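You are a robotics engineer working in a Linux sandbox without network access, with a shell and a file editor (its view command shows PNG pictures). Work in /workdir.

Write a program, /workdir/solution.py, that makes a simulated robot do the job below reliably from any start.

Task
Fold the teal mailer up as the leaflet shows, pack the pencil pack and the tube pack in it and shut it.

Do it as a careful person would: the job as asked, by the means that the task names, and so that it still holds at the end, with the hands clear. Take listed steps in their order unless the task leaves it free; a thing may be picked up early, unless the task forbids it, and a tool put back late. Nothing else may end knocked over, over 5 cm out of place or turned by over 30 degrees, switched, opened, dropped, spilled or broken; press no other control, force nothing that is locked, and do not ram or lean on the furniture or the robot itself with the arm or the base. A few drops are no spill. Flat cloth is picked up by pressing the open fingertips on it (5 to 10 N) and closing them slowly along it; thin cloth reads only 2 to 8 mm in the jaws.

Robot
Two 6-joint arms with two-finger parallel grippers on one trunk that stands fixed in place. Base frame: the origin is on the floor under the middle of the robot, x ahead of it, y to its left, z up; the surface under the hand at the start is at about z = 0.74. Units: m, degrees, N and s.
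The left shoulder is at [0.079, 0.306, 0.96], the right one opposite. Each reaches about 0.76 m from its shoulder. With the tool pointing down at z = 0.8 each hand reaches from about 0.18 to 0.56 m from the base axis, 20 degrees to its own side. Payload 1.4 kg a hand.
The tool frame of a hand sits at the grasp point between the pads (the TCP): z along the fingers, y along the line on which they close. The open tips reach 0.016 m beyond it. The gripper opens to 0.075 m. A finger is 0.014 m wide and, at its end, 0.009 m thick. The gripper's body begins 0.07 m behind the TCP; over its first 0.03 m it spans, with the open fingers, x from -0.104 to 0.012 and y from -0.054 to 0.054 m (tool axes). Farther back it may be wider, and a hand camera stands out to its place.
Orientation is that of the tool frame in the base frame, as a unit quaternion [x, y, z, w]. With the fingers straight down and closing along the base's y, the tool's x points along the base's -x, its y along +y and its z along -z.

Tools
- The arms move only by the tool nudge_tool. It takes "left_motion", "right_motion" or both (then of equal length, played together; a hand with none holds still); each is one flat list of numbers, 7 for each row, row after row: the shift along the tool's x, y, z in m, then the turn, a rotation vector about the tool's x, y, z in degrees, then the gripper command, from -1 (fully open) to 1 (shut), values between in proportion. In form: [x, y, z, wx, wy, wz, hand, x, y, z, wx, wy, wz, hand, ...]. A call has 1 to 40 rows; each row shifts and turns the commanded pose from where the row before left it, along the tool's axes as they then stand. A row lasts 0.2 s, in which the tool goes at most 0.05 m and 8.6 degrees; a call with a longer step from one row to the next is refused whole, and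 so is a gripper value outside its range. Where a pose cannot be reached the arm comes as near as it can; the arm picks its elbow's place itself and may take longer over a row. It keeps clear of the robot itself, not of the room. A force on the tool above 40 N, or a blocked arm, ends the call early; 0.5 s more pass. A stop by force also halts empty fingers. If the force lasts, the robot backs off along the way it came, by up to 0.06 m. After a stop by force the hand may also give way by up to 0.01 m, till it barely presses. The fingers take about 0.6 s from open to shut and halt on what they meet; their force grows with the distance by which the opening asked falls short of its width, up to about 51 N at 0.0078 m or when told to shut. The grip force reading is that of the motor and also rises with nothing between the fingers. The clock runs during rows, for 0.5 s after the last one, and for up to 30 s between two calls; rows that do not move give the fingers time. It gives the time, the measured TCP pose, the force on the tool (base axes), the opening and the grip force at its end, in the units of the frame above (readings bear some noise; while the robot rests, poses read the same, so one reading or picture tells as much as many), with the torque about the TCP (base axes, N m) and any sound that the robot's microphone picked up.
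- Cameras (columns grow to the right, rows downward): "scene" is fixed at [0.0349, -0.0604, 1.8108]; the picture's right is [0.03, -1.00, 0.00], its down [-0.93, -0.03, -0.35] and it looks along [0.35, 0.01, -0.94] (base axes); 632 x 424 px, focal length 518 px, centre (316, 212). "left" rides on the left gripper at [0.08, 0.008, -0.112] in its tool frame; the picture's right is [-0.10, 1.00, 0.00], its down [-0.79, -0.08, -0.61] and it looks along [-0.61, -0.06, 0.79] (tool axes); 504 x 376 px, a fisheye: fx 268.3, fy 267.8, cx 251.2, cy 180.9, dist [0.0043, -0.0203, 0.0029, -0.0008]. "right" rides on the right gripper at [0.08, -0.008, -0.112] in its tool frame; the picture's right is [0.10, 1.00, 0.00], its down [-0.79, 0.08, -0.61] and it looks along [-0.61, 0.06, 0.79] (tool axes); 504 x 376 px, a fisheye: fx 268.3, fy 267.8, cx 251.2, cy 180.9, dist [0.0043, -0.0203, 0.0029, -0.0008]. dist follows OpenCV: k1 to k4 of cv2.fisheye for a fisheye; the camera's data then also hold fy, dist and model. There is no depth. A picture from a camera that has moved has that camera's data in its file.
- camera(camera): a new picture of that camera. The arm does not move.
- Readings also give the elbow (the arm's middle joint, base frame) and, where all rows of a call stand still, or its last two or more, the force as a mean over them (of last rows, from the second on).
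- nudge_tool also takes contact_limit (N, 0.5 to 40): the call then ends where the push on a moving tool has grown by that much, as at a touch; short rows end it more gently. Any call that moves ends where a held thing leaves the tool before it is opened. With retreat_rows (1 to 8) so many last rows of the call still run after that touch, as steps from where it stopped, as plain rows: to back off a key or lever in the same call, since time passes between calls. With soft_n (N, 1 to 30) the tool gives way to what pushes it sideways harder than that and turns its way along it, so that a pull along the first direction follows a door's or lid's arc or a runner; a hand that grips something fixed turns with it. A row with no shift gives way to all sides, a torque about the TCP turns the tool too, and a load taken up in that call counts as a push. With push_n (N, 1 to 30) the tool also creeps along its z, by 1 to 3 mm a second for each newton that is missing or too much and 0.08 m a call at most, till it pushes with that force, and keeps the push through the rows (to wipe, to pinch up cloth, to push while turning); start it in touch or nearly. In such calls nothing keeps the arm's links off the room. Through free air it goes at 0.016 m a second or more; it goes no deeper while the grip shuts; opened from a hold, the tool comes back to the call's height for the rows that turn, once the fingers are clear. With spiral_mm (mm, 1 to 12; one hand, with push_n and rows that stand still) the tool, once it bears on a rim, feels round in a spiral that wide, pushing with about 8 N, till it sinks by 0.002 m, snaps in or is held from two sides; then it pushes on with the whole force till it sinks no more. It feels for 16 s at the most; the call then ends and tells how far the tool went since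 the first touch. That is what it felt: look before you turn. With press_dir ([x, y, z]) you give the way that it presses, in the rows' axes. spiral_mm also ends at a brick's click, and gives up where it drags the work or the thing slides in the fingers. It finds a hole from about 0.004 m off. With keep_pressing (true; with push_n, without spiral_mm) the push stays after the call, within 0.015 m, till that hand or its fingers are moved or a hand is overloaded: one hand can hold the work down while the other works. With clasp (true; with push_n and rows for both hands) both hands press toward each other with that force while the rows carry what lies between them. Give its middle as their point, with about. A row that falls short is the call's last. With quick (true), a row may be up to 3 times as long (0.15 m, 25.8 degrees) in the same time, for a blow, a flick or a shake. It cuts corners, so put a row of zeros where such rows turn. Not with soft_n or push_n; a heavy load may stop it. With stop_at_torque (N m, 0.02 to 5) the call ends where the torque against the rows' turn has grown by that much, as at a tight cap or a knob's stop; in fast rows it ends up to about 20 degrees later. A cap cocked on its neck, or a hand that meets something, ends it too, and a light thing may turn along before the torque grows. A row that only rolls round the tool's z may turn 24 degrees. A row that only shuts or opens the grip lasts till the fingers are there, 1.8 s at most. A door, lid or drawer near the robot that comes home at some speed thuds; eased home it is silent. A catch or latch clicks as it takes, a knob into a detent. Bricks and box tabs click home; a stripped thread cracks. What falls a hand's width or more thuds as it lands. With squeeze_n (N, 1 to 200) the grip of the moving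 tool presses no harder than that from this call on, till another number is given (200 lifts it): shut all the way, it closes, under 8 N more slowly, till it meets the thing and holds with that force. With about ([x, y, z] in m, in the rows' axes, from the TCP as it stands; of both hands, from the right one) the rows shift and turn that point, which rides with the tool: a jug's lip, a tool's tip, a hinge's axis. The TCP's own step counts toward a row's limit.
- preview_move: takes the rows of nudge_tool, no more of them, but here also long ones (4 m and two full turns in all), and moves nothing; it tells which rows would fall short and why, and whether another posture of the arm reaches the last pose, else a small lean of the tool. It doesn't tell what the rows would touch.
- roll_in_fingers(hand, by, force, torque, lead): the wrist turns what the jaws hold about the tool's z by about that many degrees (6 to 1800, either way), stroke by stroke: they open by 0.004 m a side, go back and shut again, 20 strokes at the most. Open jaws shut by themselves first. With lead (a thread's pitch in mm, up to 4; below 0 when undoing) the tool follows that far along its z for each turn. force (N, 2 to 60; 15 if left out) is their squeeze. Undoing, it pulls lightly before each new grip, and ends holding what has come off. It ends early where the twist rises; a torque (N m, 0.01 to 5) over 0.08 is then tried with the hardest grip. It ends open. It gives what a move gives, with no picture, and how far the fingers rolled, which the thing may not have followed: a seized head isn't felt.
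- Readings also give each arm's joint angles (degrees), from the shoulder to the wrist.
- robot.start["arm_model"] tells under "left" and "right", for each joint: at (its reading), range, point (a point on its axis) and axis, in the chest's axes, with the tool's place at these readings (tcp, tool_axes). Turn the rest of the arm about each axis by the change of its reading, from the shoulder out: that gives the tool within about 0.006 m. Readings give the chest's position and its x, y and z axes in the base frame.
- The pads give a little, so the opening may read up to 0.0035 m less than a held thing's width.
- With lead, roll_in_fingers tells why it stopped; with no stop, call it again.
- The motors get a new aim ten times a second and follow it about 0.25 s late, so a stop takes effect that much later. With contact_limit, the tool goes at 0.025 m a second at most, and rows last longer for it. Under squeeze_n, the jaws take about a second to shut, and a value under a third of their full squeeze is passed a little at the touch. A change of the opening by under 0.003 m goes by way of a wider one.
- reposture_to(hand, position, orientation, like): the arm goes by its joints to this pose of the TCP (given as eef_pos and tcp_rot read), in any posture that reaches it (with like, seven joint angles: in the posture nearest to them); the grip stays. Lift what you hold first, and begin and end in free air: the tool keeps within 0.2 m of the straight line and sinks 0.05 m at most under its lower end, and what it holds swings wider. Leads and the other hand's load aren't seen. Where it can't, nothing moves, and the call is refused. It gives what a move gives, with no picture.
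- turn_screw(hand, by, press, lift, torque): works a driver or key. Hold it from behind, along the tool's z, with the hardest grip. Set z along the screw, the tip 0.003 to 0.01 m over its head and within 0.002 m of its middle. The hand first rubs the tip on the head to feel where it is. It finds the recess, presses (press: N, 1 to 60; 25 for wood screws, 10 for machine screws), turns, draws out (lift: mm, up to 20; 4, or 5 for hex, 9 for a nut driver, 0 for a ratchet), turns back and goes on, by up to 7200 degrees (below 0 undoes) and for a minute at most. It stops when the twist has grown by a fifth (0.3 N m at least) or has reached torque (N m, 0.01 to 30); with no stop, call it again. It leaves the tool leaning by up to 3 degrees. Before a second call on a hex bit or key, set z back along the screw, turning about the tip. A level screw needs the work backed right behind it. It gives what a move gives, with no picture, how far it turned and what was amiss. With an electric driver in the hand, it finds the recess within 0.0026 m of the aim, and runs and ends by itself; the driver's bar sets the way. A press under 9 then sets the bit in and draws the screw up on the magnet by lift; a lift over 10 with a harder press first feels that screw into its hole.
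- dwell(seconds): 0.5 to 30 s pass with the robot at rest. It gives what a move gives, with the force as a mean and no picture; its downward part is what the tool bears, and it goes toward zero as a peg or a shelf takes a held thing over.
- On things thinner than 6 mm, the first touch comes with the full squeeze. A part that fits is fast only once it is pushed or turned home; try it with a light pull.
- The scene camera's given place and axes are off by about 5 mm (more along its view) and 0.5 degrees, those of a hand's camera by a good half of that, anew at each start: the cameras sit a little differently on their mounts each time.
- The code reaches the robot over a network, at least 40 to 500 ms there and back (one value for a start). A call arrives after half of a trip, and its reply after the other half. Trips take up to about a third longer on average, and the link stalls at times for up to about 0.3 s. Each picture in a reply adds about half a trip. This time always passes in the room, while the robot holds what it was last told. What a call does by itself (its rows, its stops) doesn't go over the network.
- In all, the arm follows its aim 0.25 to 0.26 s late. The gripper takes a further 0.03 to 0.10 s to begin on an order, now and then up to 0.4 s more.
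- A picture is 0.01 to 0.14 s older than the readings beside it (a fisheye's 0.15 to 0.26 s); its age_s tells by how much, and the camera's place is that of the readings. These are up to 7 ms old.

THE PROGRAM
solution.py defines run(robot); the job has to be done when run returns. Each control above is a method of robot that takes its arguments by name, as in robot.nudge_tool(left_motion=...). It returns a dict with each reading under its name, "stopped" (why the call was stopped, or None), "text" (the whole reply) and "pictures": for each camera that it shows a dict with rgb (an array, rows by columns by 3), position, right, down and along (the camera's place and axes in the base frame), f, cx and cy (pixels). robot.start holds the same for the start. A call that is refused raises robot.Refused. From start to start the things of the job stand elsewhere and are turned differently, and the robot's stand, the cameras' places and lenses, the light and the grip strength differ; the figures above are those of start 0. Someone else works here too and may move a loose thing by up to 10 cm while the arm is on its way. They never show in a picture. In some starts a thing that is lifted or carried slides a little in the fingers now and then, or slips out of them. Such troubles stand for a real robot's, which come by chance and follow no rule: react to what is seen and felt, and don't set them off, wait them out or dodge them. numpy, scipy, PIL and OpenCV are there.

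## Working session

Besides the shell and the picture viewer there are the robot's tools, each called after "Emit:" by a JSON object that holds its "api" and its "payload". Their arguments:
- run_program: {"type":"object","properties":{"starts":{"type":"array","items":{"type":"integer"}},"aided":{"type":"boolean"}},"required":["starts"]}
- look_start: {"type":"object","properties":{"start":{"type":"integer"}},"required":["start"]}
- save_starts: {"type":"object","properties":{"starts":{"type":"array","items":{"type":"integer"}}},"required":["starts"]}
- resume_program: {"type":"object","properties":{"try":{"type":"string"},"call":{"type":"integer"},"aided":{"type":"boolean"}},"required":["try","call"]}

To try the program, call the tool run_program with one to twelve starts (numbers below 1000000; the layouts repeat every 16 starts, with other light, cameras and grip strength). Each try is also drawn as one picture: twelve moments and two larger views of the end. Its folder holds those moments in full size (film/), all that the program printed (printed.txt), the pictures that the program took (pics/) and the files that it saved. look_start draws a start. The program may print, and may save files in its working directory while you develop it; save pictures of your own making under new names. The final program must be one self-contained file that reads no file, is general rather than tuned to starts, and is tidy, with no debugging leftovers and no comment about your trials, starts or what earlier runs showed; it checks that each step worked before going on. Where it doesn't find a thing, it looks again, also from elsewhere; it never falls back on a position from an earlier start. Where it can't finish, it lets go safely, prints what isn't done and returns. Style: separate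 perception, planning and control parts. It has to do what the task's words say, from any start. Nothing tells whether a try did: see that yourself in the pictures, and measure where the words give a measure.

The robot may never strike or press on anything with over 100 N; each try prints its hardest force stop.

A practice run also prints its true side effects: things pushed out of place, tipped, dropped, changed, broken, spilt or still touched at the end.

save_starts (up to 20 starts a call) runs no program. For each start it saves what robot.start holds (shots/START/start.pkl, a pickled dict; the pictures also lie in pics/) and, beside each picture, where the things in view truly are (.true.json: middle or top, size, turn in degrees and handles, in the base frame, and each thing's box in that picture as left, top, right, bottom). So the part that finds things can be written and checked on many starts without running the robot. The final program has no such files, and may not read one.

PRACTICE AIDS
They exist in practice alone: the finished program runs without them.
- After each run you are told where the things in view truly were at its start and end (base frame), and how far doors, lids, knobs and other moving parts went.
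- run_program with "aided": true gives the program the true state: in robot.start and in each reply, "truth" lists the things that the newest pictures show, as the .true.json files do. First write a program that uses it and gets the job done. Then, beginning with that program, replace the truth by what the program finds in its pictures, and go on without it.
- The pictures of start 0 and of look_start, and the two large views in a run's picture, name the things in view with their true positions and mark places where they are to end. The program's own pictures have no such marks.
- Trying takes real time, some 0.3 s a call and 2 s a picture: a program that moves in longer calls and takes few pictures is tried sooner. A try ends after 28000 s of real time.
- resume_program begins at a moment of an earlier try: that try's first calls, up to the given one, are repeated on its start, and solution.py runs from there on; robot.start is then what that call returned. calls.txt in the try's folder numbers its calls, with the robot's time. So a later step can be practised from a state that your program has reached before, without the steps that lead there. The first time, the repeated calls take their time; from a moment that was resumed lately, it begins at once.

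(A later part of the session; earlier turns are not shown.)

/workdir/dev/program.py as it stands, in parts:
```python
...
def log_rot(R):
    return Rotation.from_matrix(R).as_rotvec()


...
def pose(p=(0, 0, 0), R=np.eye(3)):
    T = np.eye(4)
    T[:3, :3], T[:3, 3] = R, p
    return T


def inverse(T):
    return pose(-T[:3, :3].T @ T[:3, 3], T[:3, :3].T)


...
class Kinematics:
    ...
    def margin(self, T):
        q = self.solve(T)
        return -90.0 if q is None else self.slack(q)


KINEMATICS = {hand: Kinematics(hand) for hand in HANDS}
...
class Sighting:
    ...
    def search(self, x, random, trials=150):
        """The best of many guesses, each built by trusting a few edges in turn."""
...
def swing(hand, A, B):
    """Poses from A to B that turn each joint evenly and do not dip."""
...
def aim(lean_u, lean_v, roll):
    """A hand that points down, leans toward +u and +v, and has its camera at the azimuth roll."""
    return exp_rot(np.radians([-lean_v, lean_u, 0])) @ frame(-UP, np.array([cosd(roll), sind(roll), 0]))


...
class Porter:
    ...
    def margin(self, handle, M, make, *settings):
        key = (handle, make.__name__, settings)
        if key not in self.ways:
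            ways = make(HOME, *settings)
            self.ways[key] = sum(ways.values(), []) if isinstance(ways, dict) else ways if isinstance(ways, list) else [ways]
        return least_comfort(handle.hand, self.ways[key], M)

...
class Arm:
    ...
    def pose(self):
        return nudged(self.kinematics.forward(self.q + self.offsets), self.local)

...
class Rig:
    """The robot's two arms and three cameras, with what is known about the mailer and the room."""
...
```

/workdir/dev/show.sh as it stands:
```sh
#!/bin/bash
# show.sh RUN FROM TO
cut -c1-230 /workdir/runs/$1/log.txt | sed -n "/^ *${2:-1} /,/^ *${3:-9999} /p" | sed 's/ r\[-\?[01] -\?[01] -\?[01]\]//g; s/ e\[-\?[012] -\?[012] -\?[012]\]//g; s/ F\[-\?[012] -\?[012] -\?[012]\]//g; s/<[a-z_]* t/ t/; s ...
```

```bash
cd /workdir; head -3 runs/079_start15/probe.txt; cut -c1-190 runs/079_start15/probe.txt | sed 's/[Tt]he left hand//' | awk '{print substr($0,1,150)}' | head -80
```

```text
0.18 0.3 0 90 6 model -80 left hand would fall short: row 6 (row 6: the arm would meet the robot's body; short by 0.055 m and 0.0 degrees; no clear posture reaches the last pose from here)
0.18 0.3 0 135 5 model -80 left hand would fall short: row 5 (row 5: the arm would meet the robot's body; short by 0.037 m and 0.0 degrees; no clear posture reaches the last pose from here)
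0.18 0.3 0 180 4 model -80 left hand would fall short: row 4 (row 4: the arm would meet the robot's body; short by 0.026 m and 0.0 degrees; no clear posture reaches the last pose from here; it does with the tool turned by [-11.0, 11.0, 0.0] degrees about the base axes)
0.18 0.3 0 90 6 model -80 left hand would fall short: row 6 (row 6: the arm would meet the robot's body; short by 0.055 m and 0.0 degrees; no clear po
0.18 0.3 0 135 5 model -80 left hand would fall short: row 5 (row 5: the arm would meet the robot's body; short by 0.037 m and 0.0 degrees; no clear p
0.18 0.3 0 180 4 model -80 left hand would fall short: row 4 (row 4: the arm would meet the robot's body; short by 0.026 m and 0.0 degrees; no clear p
0.18 0.3 0 225 4 model -80 left hand would fall short: row 4 (row 4: the arm would meet the robot's body; short by 0.037 m and 0.0 degrees; no clear p
0.18 0.3 0 270 6 model -80 left hand would fall short: row 6 (row 6: the arm would meet the robot's body; short by 0.054 m and 0.0 degrees; no clear p
0.18 0.3 20 90 7 model -80 left hand would fall short: row 7 (row 7: the arm would meet the robot's body; short by 0.035 m and 0.0 degrees; no clear p
0.18 0.3 20 135 5 model -80 left hand would fall short: row 5 (row 5: the arm would meet the robot's body; short by 0.023 m and 0.0 degrees; no clear 
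0.18 0.3 20 180 4 model -80 every row is in reach
0.18 0.3 20 225 4 model -80 left hand would fall short: row 4 (row 4: the arm would meet the robot's body; short by 0.023 m and 0.0 degrees; no clear 
0.18 0.3 20 270 6 model -80 left hand would fall short: row 6 (row 6: the arm would meet the robot's body; short by 0.037 m and 0.0 degrees; no clear 
0.2 0.3 0 90 6 model -60 left hand would fall short: row 6 (row 6: the arm would meet the robot's body; short by 0.034 m and 0.0 degrees; no clear pos
0.2 0.3 0 135 5 model -60 left hand would fall short: row 5 (row 5: the arm would meet the robot's body; short by 0.015 m and 0.0 degrees; no clear po
0.2 0.3 0 180 4 model -60 left hand would fall short: row 4 (row 4: the arm would meet the robot's body; short by 0.006 m and 0.0 degrees; no clear po
0.2 0.3 0 225 4 model -60 left hand would fall short: row 4 (row 4: the arm would meet the robot's body; short by 0.015 m and 0.0 degrees; no clear po
0.2 0.3 0 270 6 model -60 left hand would fall short: row 6 (row 6: the arm would meet the robot's body; short by 0.032 m and 0.0 degrees; no clear po
0.2 0.3 20 90 7 model -60 left hand would fall short: row 7 (row 7: the arm would meet the robot's body; short by 0.015 m and 0.0 degrees; no clear po
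0.2 0.3 20 135 5 model -60 every row is in reach
0.2 0.3 20 180 4 model -60 every row is in reach
0.2 0.3 20 225 4 model -60 every row is in reach
0.2 0.3 20 270 6 model -60 left hand would fall short: row 6 (row 6: the arm would meet the robot's body; short by 0.015 m and 0.0 degrees; no clear p
0.22 0.3 0 90 6 model -40 left hand would fall short: row 6 (row 6: the arm would meet the robot's body; short by 0.012 m and 0.0 degrees; no clear po
0.22 0.3 0 135 5 model -40 every row is in reach
0.22 0.3 0 180 4 model -40 every row is in reach
0.22 0.3 0 225 4 model -40 every row is in reach
0.22 0.3 0 270 6 model -40 left hand would fall short: row 6 (row 6: the arm would meet the robot's body; short by 0.011 m and 0.0 degrees; no clear p
0.22 0.3 20 90 7 model -40 every row is in reach
0.22 0.3 20 135 5 model -40 every row is in reach
0.22 0.3 20 180 4 model -40 every row is in reach
0.22 0.3 20 225 4 model -40 every row is in reach
0.22 0.3 20 270 6 model -40 every row is in reach
0.25 0.3 0 90 6 model -10 every row is in reach
0.25 0.3 0 135 5 model -10 every row is in reach
0.25 0.3 0 180 4 model -10 every row is in reach
0.25 0.3 0 225 4 model -10 every row is in reach
0.25 0.3 0 270 6 model -10 every row is in reach
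0.25 0.3 20 90 7 model -10 every row is in reach
0.25 0.3 20 135 5 model -10 every row is in reach
0.25 0.3 20 180 4 model -10 every row is in reach
0.25 0.3 20 225 4 model -10 every row is in reach
0.25 0.3 20 270 6 model -10 every row is in reach
0.2 0.2 0 45 8 model -58 left hand would fall short: row 8 (row 8: the arm would meet the robot's body; short by 0.084 m and 0.0 degrees; no clear pos
0.2 0.2 0 90 6 model -28 left hand would fall short: row 6 (row 6: the arm would meet the robot's body; short by 0.032 m and 0.0 degrees; no clear pos
0.2 0.2 0 135 4 model -28 left hand would fall short: row 4 (row 4: the arm would meet the robot's body; short by 0.015 m and 0.0 degrees; no clear po
0.2 0.2 0 180 3 model -28 every row is in reach
0.2 0.2 0 225 4 model -28 left hand would fall short: row 4 (row 4: the arm would meet the robot's body; short by 0.015 m and 0.0 degrees; no clear po
0.2 0.2 0 270 6 model -28 left hand would fall short: row 6 (row 6: the arm would meet the robot's body; short by 0.032 m and 0.0 degrees; no clear po
0.2 0.2 20 45 8 model -28 left hand would fall short: row 8 (row 8: the arm would meet the robot's body; short by 0.051 m and 0.0 degrees; no clear po
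0.2 0.2 20 90 6 model -28 left hand would fall short: row 6 (row 6: the arm would meet the robot's body; short by 0.015 m and 0.0 degrees; no clear po
0.2 0.2 20 135 4 model -28 every row is in reach
0.2 0.2 20 180 3 model -28 every row is in reach
0.2 0.2 20 225 4 model -28 every row is in reach
0.2 0.2 20 270 6 model -28 left hand would fall short: row 6 (row 6: the arm would meet the robot's body; short by 0.015 m and 0.0 degrees; no clear p
0.2 0.4 0 90 7 model -28 left hand would fall short: row 7 (row 7: the arm would meet the robot's body; short by 0.031 m and 0.0 degrees; no clear pos
0.2 0.4 0 135 6 model -28 left hand would fall short: row 6 (row 6: the arm would meet the robot's body; short by 0.017 m and 0.0 degrees; no clear po
0.2 0.4 0 180 4 model -28 every row is in reach
0.2 0.4 0 225 4 model -28 left hand would fall short: row 4 (row 4: the arm would meet the robot's body; short by 0.009 m and 0.0 degrees; no clear po
0.2 0.4 0 270 6 model -28 left hand would fall short: row 6 (row 6: the arm would meet the robot's body; short by 0.032 m and 0.0 degrees; no clear po
0.2 0.4 0 315 7 model -58 left hand would fall short: row 7 (row 7: the arm would meet the robot's body; short by 0.086 m and 0.0 degrees; no clear po
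0.2 0.4 20 90 7 model -28 left hand would fall short: row 7 (row 7: the arm would meet the robot's body; short by 0.014 m and 0.0 degrees; no clear po
0.2 0.4 20 135 5 model -28 every row is in reach
0.2 0.4 20 180 4 model -28 every row is in reach
0.2 0.4 20 225 4 model -28 every row is in reach
0.2 0.4 20 270 6 model -28 left hand would fall short: row 6 (row 6: the arm would meet the robot's body; short by 0.015 m and 0.0 degrees; no clear p
0.2 0.4 20 315 7 model -28 left hand would fall short: row 7 (row 7: the arm would meet the robot's body; short by 0.053 m and 0.0 degrees; no clear p
0.19 0.05 0 45 7 model -68 left hand would fall short: row 7 (row 7: the arm would meet the robot's body; short by 0.097 m and 0.0 degrees; no clear p
0.19 0.05 0 90 6 model -33 left hand would fall short: row 6 (row 6: the arm would meet the robot's body; short by 0.043 m and 0.0 degrees; no clear p
0.19 0.05 0 135 4 model 2 left hand would fall short: row 4 (row 4: the arm would meet the robot's body; short by 0.027 m and 0.0 degrees; no clear po
0.19 0.05 0 180 3 model 3 every row is in reach
0.19 0.05 0 225 4 model 2 left hand would fall short: row 4 (row 4: the arm would meet the robot's body; short by 0.027 m and 0.0 degrees; no clear po
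0.19 0.05 20 45 7 model -35 left hand would fall short: row 7 (row 7: the arm would meet the robot's body; short by 0.062 m and 0.0 degrees; no clear 
0.19 0.05 20 90 6 model -2 left hand would fall short: row 6 (row 6: the arm would meet the robot's body; short by 0.026 m and 0.0 degrees; no clear p
0.19 0.05 20 135 4 model 9 left hand would fall short: row 4 (row 4: the arm would meet the robot's body; short by 0.012 m and 0.0 degrees; no clear p
0.19 0.05 20 180 3 model 9 every row is in reach
0.19 0.05 20 225 4 model 9 left hand would fall short: row 4 (row 4: the arm would meet the robot's body; short by 0.012 m and 0.0 degrees; no clear p
```

```bash
cd /workdir; cat > dev/probe_near.py <<'E'
import sys,re; sys.path.insert(0,'/workdir/dev')
from program import *
def run(robot):
    rig=Rig(robot); hand='left'; arm=rig.arms[hand]; kin=KINEMATICS[hand]
    out=open('probe.txt','w')
    for grip in (-1,1):
     for z in (.765,.84,.92,1.0)[:4 if grip<0 else 1]:
      for y in (.3,.22):
       for lean in (0,20,-20):
        line_='g%d z%.2f y%.2f lean %d:'%(grip,z,y,lean)
        for roll in (90,135,180,225):
            x=next((x for x in np.arange(.17,.33,.01) if kin.margin(pose([x,y,z],aim(lean,0,roll)))>1),None)
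            if x is None: line_+=' %d:--'%roll; continue
            T=pose([x,y,z],aim(lean,0,roll)); S=pose([.38,y,max(z,.83)],T[:3,:3])
            if kin.margin(S)<1: line_+=' %d:--'%roll; continue
            poses=swing(hand,arm.told,S)[2::3]+[S,pose([.35,y,z],T[:3,:3]),T]; rows=[]; last=arm.told
            for P in poses:
                step=inverse(last)@P; last=P; rows+=[round(float(n),5) for n in (*step[:3,3],*np.degrees(log_rot(step[:3,:3])),grip)]
            txt=robot.preview_move(left_motion=rows)['text']
            m=re.search(r'row (\d+): ([^;]*); short by ([\d.]+)',txt)
            line_+=' %d:%s'%(roll,'<%.0f'%(x*1e3) if not m else '%.0f%s'%((x+float(m.group(3)))*1e3,'' if 'body' in m.group(2) and int(m.group(1))==len(poses) else '('+m.group(2)[-14:]+')'))
        print(line_,file=out)
E
```

```text
(no output)
```

Emit:
{"api": "run_program", "payload": {"starts": [15], "aided": true}}

```text
start 15: the program ran to its end; ended at 38 s after 105 calls; force stops 0; side effects: none; picture: runs/080_start15/film.png
truly, at the start (base frame, m): teal mailer middle [0.437, -0.029, 0.741], turned 108.0 degrees; pencil pack middle [0.243, 0.261, 0.748], turned 123.0 degrees; teal mailer inside top [0.433, -0.03, 0.743], turned 108.0 degrees; tube pack middle [0.362, -0.258, 0.748], turned 140.0 degrees; teal mailer left back ear middle [0.395, -0.155, 0.741], turned to 0.0 degrees (shut 90.0, open 0.0); teal mailer left lid wing middle [0.315, -0.171, 0.741], turned to 0.0 degrees (shut 90.0, open 0.0); teal mailer lid middle [0.285, -0.078, 0.741], turned to -0.0 degrees (shut 90.0, open 0.0); teal mailer back wall middle [0.36, -0.054, 0.741], turned to -0.0 degrees (shut 90.0, open 0.0); teal mailer left outer wall middle [0.473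, -0.14, 0.741], turned to -0.0 degrees (shut 90.0, open 0.0); teal mailer left wall top middle [0.483, -0.171, 0.741], turned to -0.0 degrees (shut 90.0, open 0.0); teal mailer left inner wall middle [0.493, -0.201, 0.741], turned to -0.0 degrees (shut 90.0, open 0.0); teal mailer right inner wall middle [0.381, 0.144, 0.741], turned to -0.0 degrees (shut 90.0, open 0.0); teal mailer right back ear middle [0.328, 0.049, 0.741], turned to 0.0 degrees (shut 90.0, open 0.0); teal mailer right wall top middle [0.39, 0.114, 0.741], turned to -0.0 degrees (shut 90.0, open 0.0); teal mailer tuck flap middle [0.214, -0.101, 0.741], turned to -0.0 degrees (shut 90.0, open 0.0); teal mailer right outer wall middle [0.4, 0.083, 0.741], turned to -0.0 degrees (shut 90.0, open 0.0)
truly, at the end (base frame, m): teal mailer middle [0.437, -0.029, 0.741], turned 108.0 degrees; pencil pack middle [0.243, 0.261, 0.748], turned 123.0 degrees; teal mailer inside top [0.433, -0.03, 0.743], turned 108.0 degrees; tube pack middle [0.362, -0.258, 0.748], turned 140.0 degrees; teal mailer left back ear middle [0.395, -0.155, 0.741], turned to 0.0 degrees (shut 90.0, open 0.0); teal mailer left lid wing middle [0.315, -0.171, 0.741], turned to 0.0 degrees (shut 90.0, open 0.0); teal mailer lid middle [0.285, -0.078, 0.741], turned to -0.0 degrees (shut 90.0, open 0.0); teal mailer back wall middle [0.36, -0.054, 0.741], turned to -0.0 degrees (shut 90.0, open 0.0); teal mailer left outer wall middle [0.473, -0.14, 0.741], turned to -0.0 degrees (shut 90.0, open 0.0); teal mailer left wall top middle [0.483, -0.171, 0.741], turned to -0.0 degrees (shut 90.0, open 0.0); teal mailer left inner wall middle [0.493, -0.201, 0.741], turned to -0.0 degrees (shut 90.0, open 0.0); teal mailer right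 inner wall middle [0.381, 0.144, 0.741], turned to -0.0 degrees (shut 90.0, open 0.0); teal mailer right back ear middle [0.328, 0.049, 0.741], turned to 0.0 degrees (shut 90.0, open 0.0); teal mailer right wall top middle [0.39, 0.114, 0.741], turned to -0.0 degrees (shut 90.0, open 0.0); teal mailer tuck flap middle [0.214, -0.101, 0.741], turned to -0.0 degrees (shut 90.0, open 0.0); teal mailer right outer wall middle [0.4, 0.083, 0.741], turned to -0.0 degrees (shut 90.0, open 0.0)
truly, parts that move: teal mailer left back ear turns from 90 (shut) to 0 (open) degrees: 0 at the start, 0 to 0 on the way, 0 at the end; teal mailer left lid wing turns from 90 (shut) to 0 (open) degrees: 0 at the start, 0 to 0 on the way, 0 at the end; teal mailer lid turns from 90 (shut) to 0 (open) degrees: -0 at the start, -0 to -0 on the way, -0 at the end; teal mailer back wall turns from 90 (shut) to 0 (open) degrees: -0 at the start, -0 to -0 on the way, -0 at the end; teal mailer left outer wall turns from 90 (shut) to 0 (open) degrees: -0 at the start, -0 to -0 on the way, -0 at the end; teal mailer left wall top turns from 90 (shut) to 0 (open) degrees: -0 at the start, -0 to -0 on the way, -0 at the end; teal mailer left inner wall turns from 90 (shut) to 0 (open) degrees: -0 at the start, -0 to -0 on the way, -0 at the end; teal mailer right inner wall turns from 90 (shut) to 0 (open) degrees: -0 at the start, -0 to -0 on the way, -0 at the end
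```

```bash
cd /workdir; cat runs/080_start15/probe.txt
```

```text
g-1 z0.77 y0.30 lean 0: 90:227 135:215 180:207 225:215
g-1 z0.77 y0.30 lean 20: 90:211 135:201 180:<170 225:201
g-1 z0.77 y0.30 lean -20: 90:252 135:274 180:303 225:286
g-1 z0.77 y0.22 lean 0: 90:230 135:214 180:194 225:215
g-1 z0.77 y0.22 lean 20: 90:214 135:200 180:<170 225:201
g-1 z0.77 y0.22 lean -20: 90:253 135:274 180:302 225:287
g-1 z0.84 y0.30 lean 0: 90:219 135:208 180:229 225:208
g-1 z0.84 y0.30 lean 20: 90:213 135:205 180:186 225:205
g-1 z0.84 y0.30 lean -20: 90:237 135:222 180:253 225:222
g-1 z0.84 y0.22 lean 0: 90:222 135:208 180:174 225:208
g-1 z0.84 y0.22 lean 20: 90:216 135:205 180:177 225:205
g-1 z0.84 y0.22 lean -20: 90:238 135:226 180:180 225:222
g-1 z0.92 y0.30 lean 0: 90:188 135:<170 180:194 225:<170
g-1 z0.92 y0.30 lean 20: 90:<170 135:-- 180:-- 225:--
g-1 z0.92 y0.30 lean -20: 90:211 135:186 180:249 225:184
g-1 z0.92 y0.22 lean 0: 90:<170 135:<170 180:<170 225:<170
g-1 z0.92 y0.22 lean 20: 90:-- 135:-- 180:-- 225:--
g-1 z0.92 y0.22 lean -20: 90:<170 135:217 180:<170 225:187
g-1 z1.00 y0.30 lean 0: 90:<200 135:<170 180:<170 225:<170
g-1 z1.00 y0.30 lean 20: 90:-- 135:-- 180:-- 225:--
g-1 z1.00 y0.30 lean -20: 90:<170 135:<170 180:<170 225:<170
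g-1 z1.00 y0.22 lean 0: 90:<170 135:<170 180:<170 225:<170
g-1 z1.00 y0.22 lean 20: 90:-- 135:-- 180:-- 225:--
g-1 z1.00 y0.22 lean -20: 90:<170 135:<170 180:<170 225:<170
g1 z0.77 y0.30 lean 0: 90:227 135:215 180:207 225:215
g1 z0.77 y0.30 lean 20: 90:211 135:201 180:<170 225:201
g1 z0.77 y0.30 lean -20: 90:252 135:274 180:303 225:286
g1 z0.77 y0.22 lean 0: 90:230 135:214 180:194 225:215
g1 z0.77 y0.22 lean 20: 90:214 135:200 180:<170 225:201
g1 z0.77 y0.22 lean -20: 90:253 135:274 180:302 225:287
```

```bash
cd /workdir; dev/show.sh 078_start1 67 74 | cut -c1-220; dev/show.sh 078_start11 58 63 | cut -c1-220; grep -h "tip_up:18" runs/078_*/log.txt | grep -o "|.*" | sed 's/e\[.*F/F/' | cut -c1-60 | tr '\n' ';' | cut -c1-2500
```

```text
67 approach:7 t169/284 [389 -32 -179]  |R[37 184 24] w74.5 
   68 LOOK right approach:8<pinch good n126 s0.86 a0.99 dM[7 5 -1]   1.9s
69 tip_up:4 t173/293 [389 -32 -179]  |R[40 182 8] e[5 -1 -2] w74.5 
70 tip_up:6 t174/294 [389 -32 -179]  |R[39 184 2] e[4 0 -1] F[-1 -1 3] w74.5 
71 tip_up:8 t175/296 [389 -32 -179]  |R[39 186 -3] e[4 2 -4] r[2 -1 -0] F[-0 -5 20] w73.6 
72 tip_up:18 t176/299 [389 -33 -179]  |R[40 185 1] e[5 1 -0] w70.7 {'stopped': 'stopped in row 1 (right hand): the force on the tool passed its limit at 40 N (the readings are from after the stop); t
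SETBACK tip_up:18<pinch stopped in row 1 (right hand): the force on the tool passed its limit at 40 N (the readings are from after the stop); the commanded pose is now the measured one
73 let_go:6 t179/302 [391 -15 -180]  |R[39 232 86] e[0 1 -3] w74.7 
74 _anchor:6 t180/303 [391 -15 -180]  
   58 LOOK right approach:8<pinch good n95 s0.81 a0.99 dM[4 -0 -0]   2.2s
59 tip_up:4 t145/266 [386 -32 -180]  |R[34 181 9] w75.0 
60 tip_up:6 t147/268 [386 -32 -180]  |R[35 183 2] F[-1 -0 3] w74.7 
61 tip_up:8 t148/270 [386 -32 -180]  |R[35 185 -2] e[-0 2 -3] r[2 0 0] F[0 -3 22] w74.2 
62 tip_up:18 t149/272 [386 -32 180]  |R[38 183 2] e[3 -1 1] w71.3 {'stopped': 'stopped in row 2 (right hand): the force on the tool passed its limit at 40 N (the readings are from after the stop); the 
SETBACK tip_up:18<pinch stopped in row 2 (right hand): the force on the tool passed its limit at 40 N (the readings are from after the stop); the commanded pose is now the measured one
63 let_go:6 t152/274 [388 -22 179]  |R[34 237 87] e[-3 8 -3] r[2 1 -0] w74.8 
|R[37 188 -4] F[1 -1 20] w63.7 g8 ;|R[38 188 -3] F[3 -1 20] w62.1 g14 ;|R[38 187 -3] F[1 1 19] w62.2 g12 ;|L[-64 -46 0] F[-1 1 24] w59.9 g9 ;|L[-64 -46 -2] F[-1 0 27] w57.0 g13 ;|L[-64 -45 2] F[-1 1 22] w56.8 g2 ;|R[40 185 1] F[-0 -1 0] w70.7 g0 {'stopped': 'stopped in row;|R[37 189 -3] F[-2 -1 21] w65.0 g10 ;|R[-63 -38 1] F[1 1 23] w68.6 g11 ;|R[-60 -40 1] F[2 0 23] w64.1 g11 ;|R[-61 -39 1] F[-1 1 23] w60.5 g12 ;|R[38 183 2] F[0 -1 0] w71.3 g0 {'stopped': 'stopped in row ;|R[37 189 -2] F[1 -0 23] w67.2 g13 ;|R[33 -47 -2] F[1 0 25] w61.4 g12 ;|R[34 -47 -2] F[1 -1 24] w57.8 g10 ;|R[35 -45 -1] F[1 3 22] w54.0 g3 ;|R[40 188 -2] F[0 -2 22] w66.9 g9 ;|R[38 188 -2] F[-0 -1 21] w66.9 g11 ;|R[-30 194 -4] F[-1 -1 18] w65.7 g10 ;|R[-31 192 -3] F[0 -2 19] w63.2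 g9 ;|R[65 -41 1] F[0 0 21] w57.0 g8 ;|R[64 -38 1] F[-0 2 19] w57.1 g6 ;|R[64 -38 2] F[-0 0 22] w54.2 g2 ;|R[-52 173 -2] F[-0 -1 22] w66.9 g12 ;|L[60 -37 -0] F[-1 1 23] w66.5 g11 ;|L[60 -35 -1] F[-0 2 20] w65.7 g9 ;|L[60 -32 -1] F[-1 1 20] w59.3 g11 ;|R[37 188 -2] F[1 -2 21] w66.6 g12 ;|R[37 186 -2] F[-1 -0 21] w68.6 g8 ;|R[37 187 -2] F[3 -2 22] w68.4 g6 ;|R[38 185 -1] F[-2 -0 22] w59.5 g5 ;|R[-27 -37 -0] F[1 1 22] w67.3 g6 ;|R[-29 -36 -1] F[-1 0 24] w62.1 g10 ;|R[-28 -35 -0] F[4 4 23] w56.1 g4 ;|L[60 -73 -0] F[-3 -0 23] w65.3 g7 ;|R[59 -36 -1] F[1 1 20] w66.3 g11 ;|R[62 -37 1] F[-1 0 22] w63.6 g10 ;|R[60 -35 -1] F[3 1 23] w54.8 g8 ;|R[35 190 -2] F[-1 -2 21] w66.1 g8 ;|R[36 189 -1] F[0 0 22] w65.3 g11 ;
```

```bash
cd /workdir; for s in 0 14 12 15; do grep "STEP\|SETBACK\|^END" runs/078_start$s/log.txt | cut -c1-170; done
```

```text
STEP 0 find the things call 0 t0 wall 0 [343 -154 -101]  pen[491 234 748 89 0] tub[560 -453 748 -72 0]
STEP 1 stand the front wall call 16 t45 wall 119 [343 -154 -101]  pen[491 234 748 89 0] tub[560 -453 748 -72 0]
SETBACK tip_up:20<pinch stopped in row 19 (right hand): the arm was blocked (hand on something outside); the commanded pose is now the measured one
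SETBACK tip_up:20<pinch stopped in row 19 (right hand): the arm was blocked (hand on something outside); the commanded pose is now the measured one
SETBACK tip_up:20<pinch stopped in row 19 (right hand): the arm was blocked (hand on something outside); the commanded pose is now the measured one
END [310 -147 -103] tuck=30 pen[420 366 748 180 0] tub[560 -453 748 -72 0]
STEP 0 find the things call 0 t0 wall 0 [467 -59 139]  pen[339 201 748 -173 0] tub[526 -356 748 163 0]
STEP 1 stand the front wall call 8 t23 wall 83 [467 -59 139]  pen[339 201 748 -173 0] tub[526 -356 748 163 0]
SETBACK tip_up:20<pinch stopped in row 15 (right hand): the arm was blocked; the commanded pose is now the measured one
SETBACK tip_up:20<pinch stopped in row 15 (right hand): the arm was blocked; the commanded pose is now the measured one
SETBACK tip_up:20<pinch stopped in row 15 (right hand): the arm was blocked (hand on something outside); the commanded pose is now the measured one
END [450 -69 141]tilt1 front=73 tuck=34* pen[416 360 748 180 0] tub[526 -356 748 163 0]
STEP 0 find the things call 0 t0 wall 1 [364 -69 -70]  pen[457 299 748 68 0] tub[619 -341 748 -15 0]
STEP 1 stand the front wall call 4 t3 wall 51 [364 -69 -70]  pen[457 299 748 68 0] tub[619 -341 748 -15 0]
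STEP 2 stand the back wall call 65 t187 wall 321 [393 -35 180] front=77 fe+=-3 fe-=-3 pen[408 366 748 0 0] tub[619 -341 748 -15 0]
STEP 3 fold the first side wall call 111 t304 wall 553 [401 -28 180] back=90 be+=-40 be-=-40 front=61 fe+=-3 fe-=-3* lid=-39 tuck=11 pen[408 366 748 0 0] tub[619 -341 748
STEP 4 fold the second side wall call 169 t483 wall 917 [380 1 -91] back=87* be+=-40* be-=89 front=91 fe-=90 in-=96 lid=-40 out-=90 top-=83 tuck=11* pen[408 366 748 0 0] 
STEP 5 put the pencil pack in call 214 t600 wall 1077 [374 9 -88] back=87 be+=89 be-=89* front=91 fe+=89 fe-=89* in+=96 in-=96 lid=-40 out+=90 out-=90* top+=83 top-=83 tu
STEP 6 put the tube pack in call 225 t636 wall 1108 [378 9 -87] back=87 be+=89 be-=89 front=91 fe+=89* fe-=89 in+=96 in-=96 lid=-40 out+=90 out-=90 top+=83 top-=83 tuck=1
SETBACK check_grip:1<take the tube pack is not in the jaws
SETBACK joints_for:2<rows the right hand cannot reach [ 0.638 -0.4    0.838]
SETBACK joints_for:2<rows the right hand cannot reach [ 0.637 -0.404  0.838]
END [378 9 -87] back=87* be+=89* be-=89* front=91 fe+=89* fe-=89* in+=96 in-=96 lid=-40 out+=90 out-=90 top+=83 top-=83 tuck=12 pen[0 8 11 1 0]in tub[644 -400 749 -11 0]
STEP 0 find the things call 0 t0 wall 0 [437 -29 108]  pen[243 261 748 123 0] tub[362 -258 748 140 0]
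STEP 1 stand the front wall call 11 t26 wall 83 [437 -29 108]  pen[243 261 748 123 0] tub[362 -258 748 140 0]
STEP 2 stand the back wall call 93 t246 wall 417 [391 -33 180] front=77 fe+=-4 fe-=-4 wing-=31* pen[243 261 748 123 0] tub[415 -462 748 179 0]
STEP 3 fold the first side wall call 129 t343 wall 611 [396 -23 179] back=91 be+=-42 be-=-42 front=65 fe+=-4 fe-=-4* lid=-42 tuck=11 wing-=31 pen[243 261 748 123 0] tub[4
STEP 4 fold the second side wall call 187 t526 wall 990 [387 0 -91] back=87* be+=-42* be-=89 front=91 fe+=-2 fe-=89 in-=92 lid=-44 out-=90 top-=87 tuck=11* wing-=24 pen[2
STEP 5 put the pencil pack in call 232 t648 wall 1159 [380 14 -87] back=86 be+=89 be-=89* front=91 fe+=89 fe-=89* in+=91 in-=92 lid=-44 out+=90 out-=90* top+=89 top-=88 t
SETBACK check_grip:1<take the pencil pack is not in the jaws
SETBACK take:5<set_aside the pencil pack cannot be gripped where it lies
SETBACK take:5<set_aside the pencil pack cannot be gripped where it lies
END [380 14 -87] back=86 be+=89* be-=89* front=91 fe+=89* fe-=89* in+=91 in-=92 lid=-44 out+=90 out-=90 top+=89 top-=88 tuck=11 wing-=24 pen[215 314 748 123 0] tub[415 -4
```

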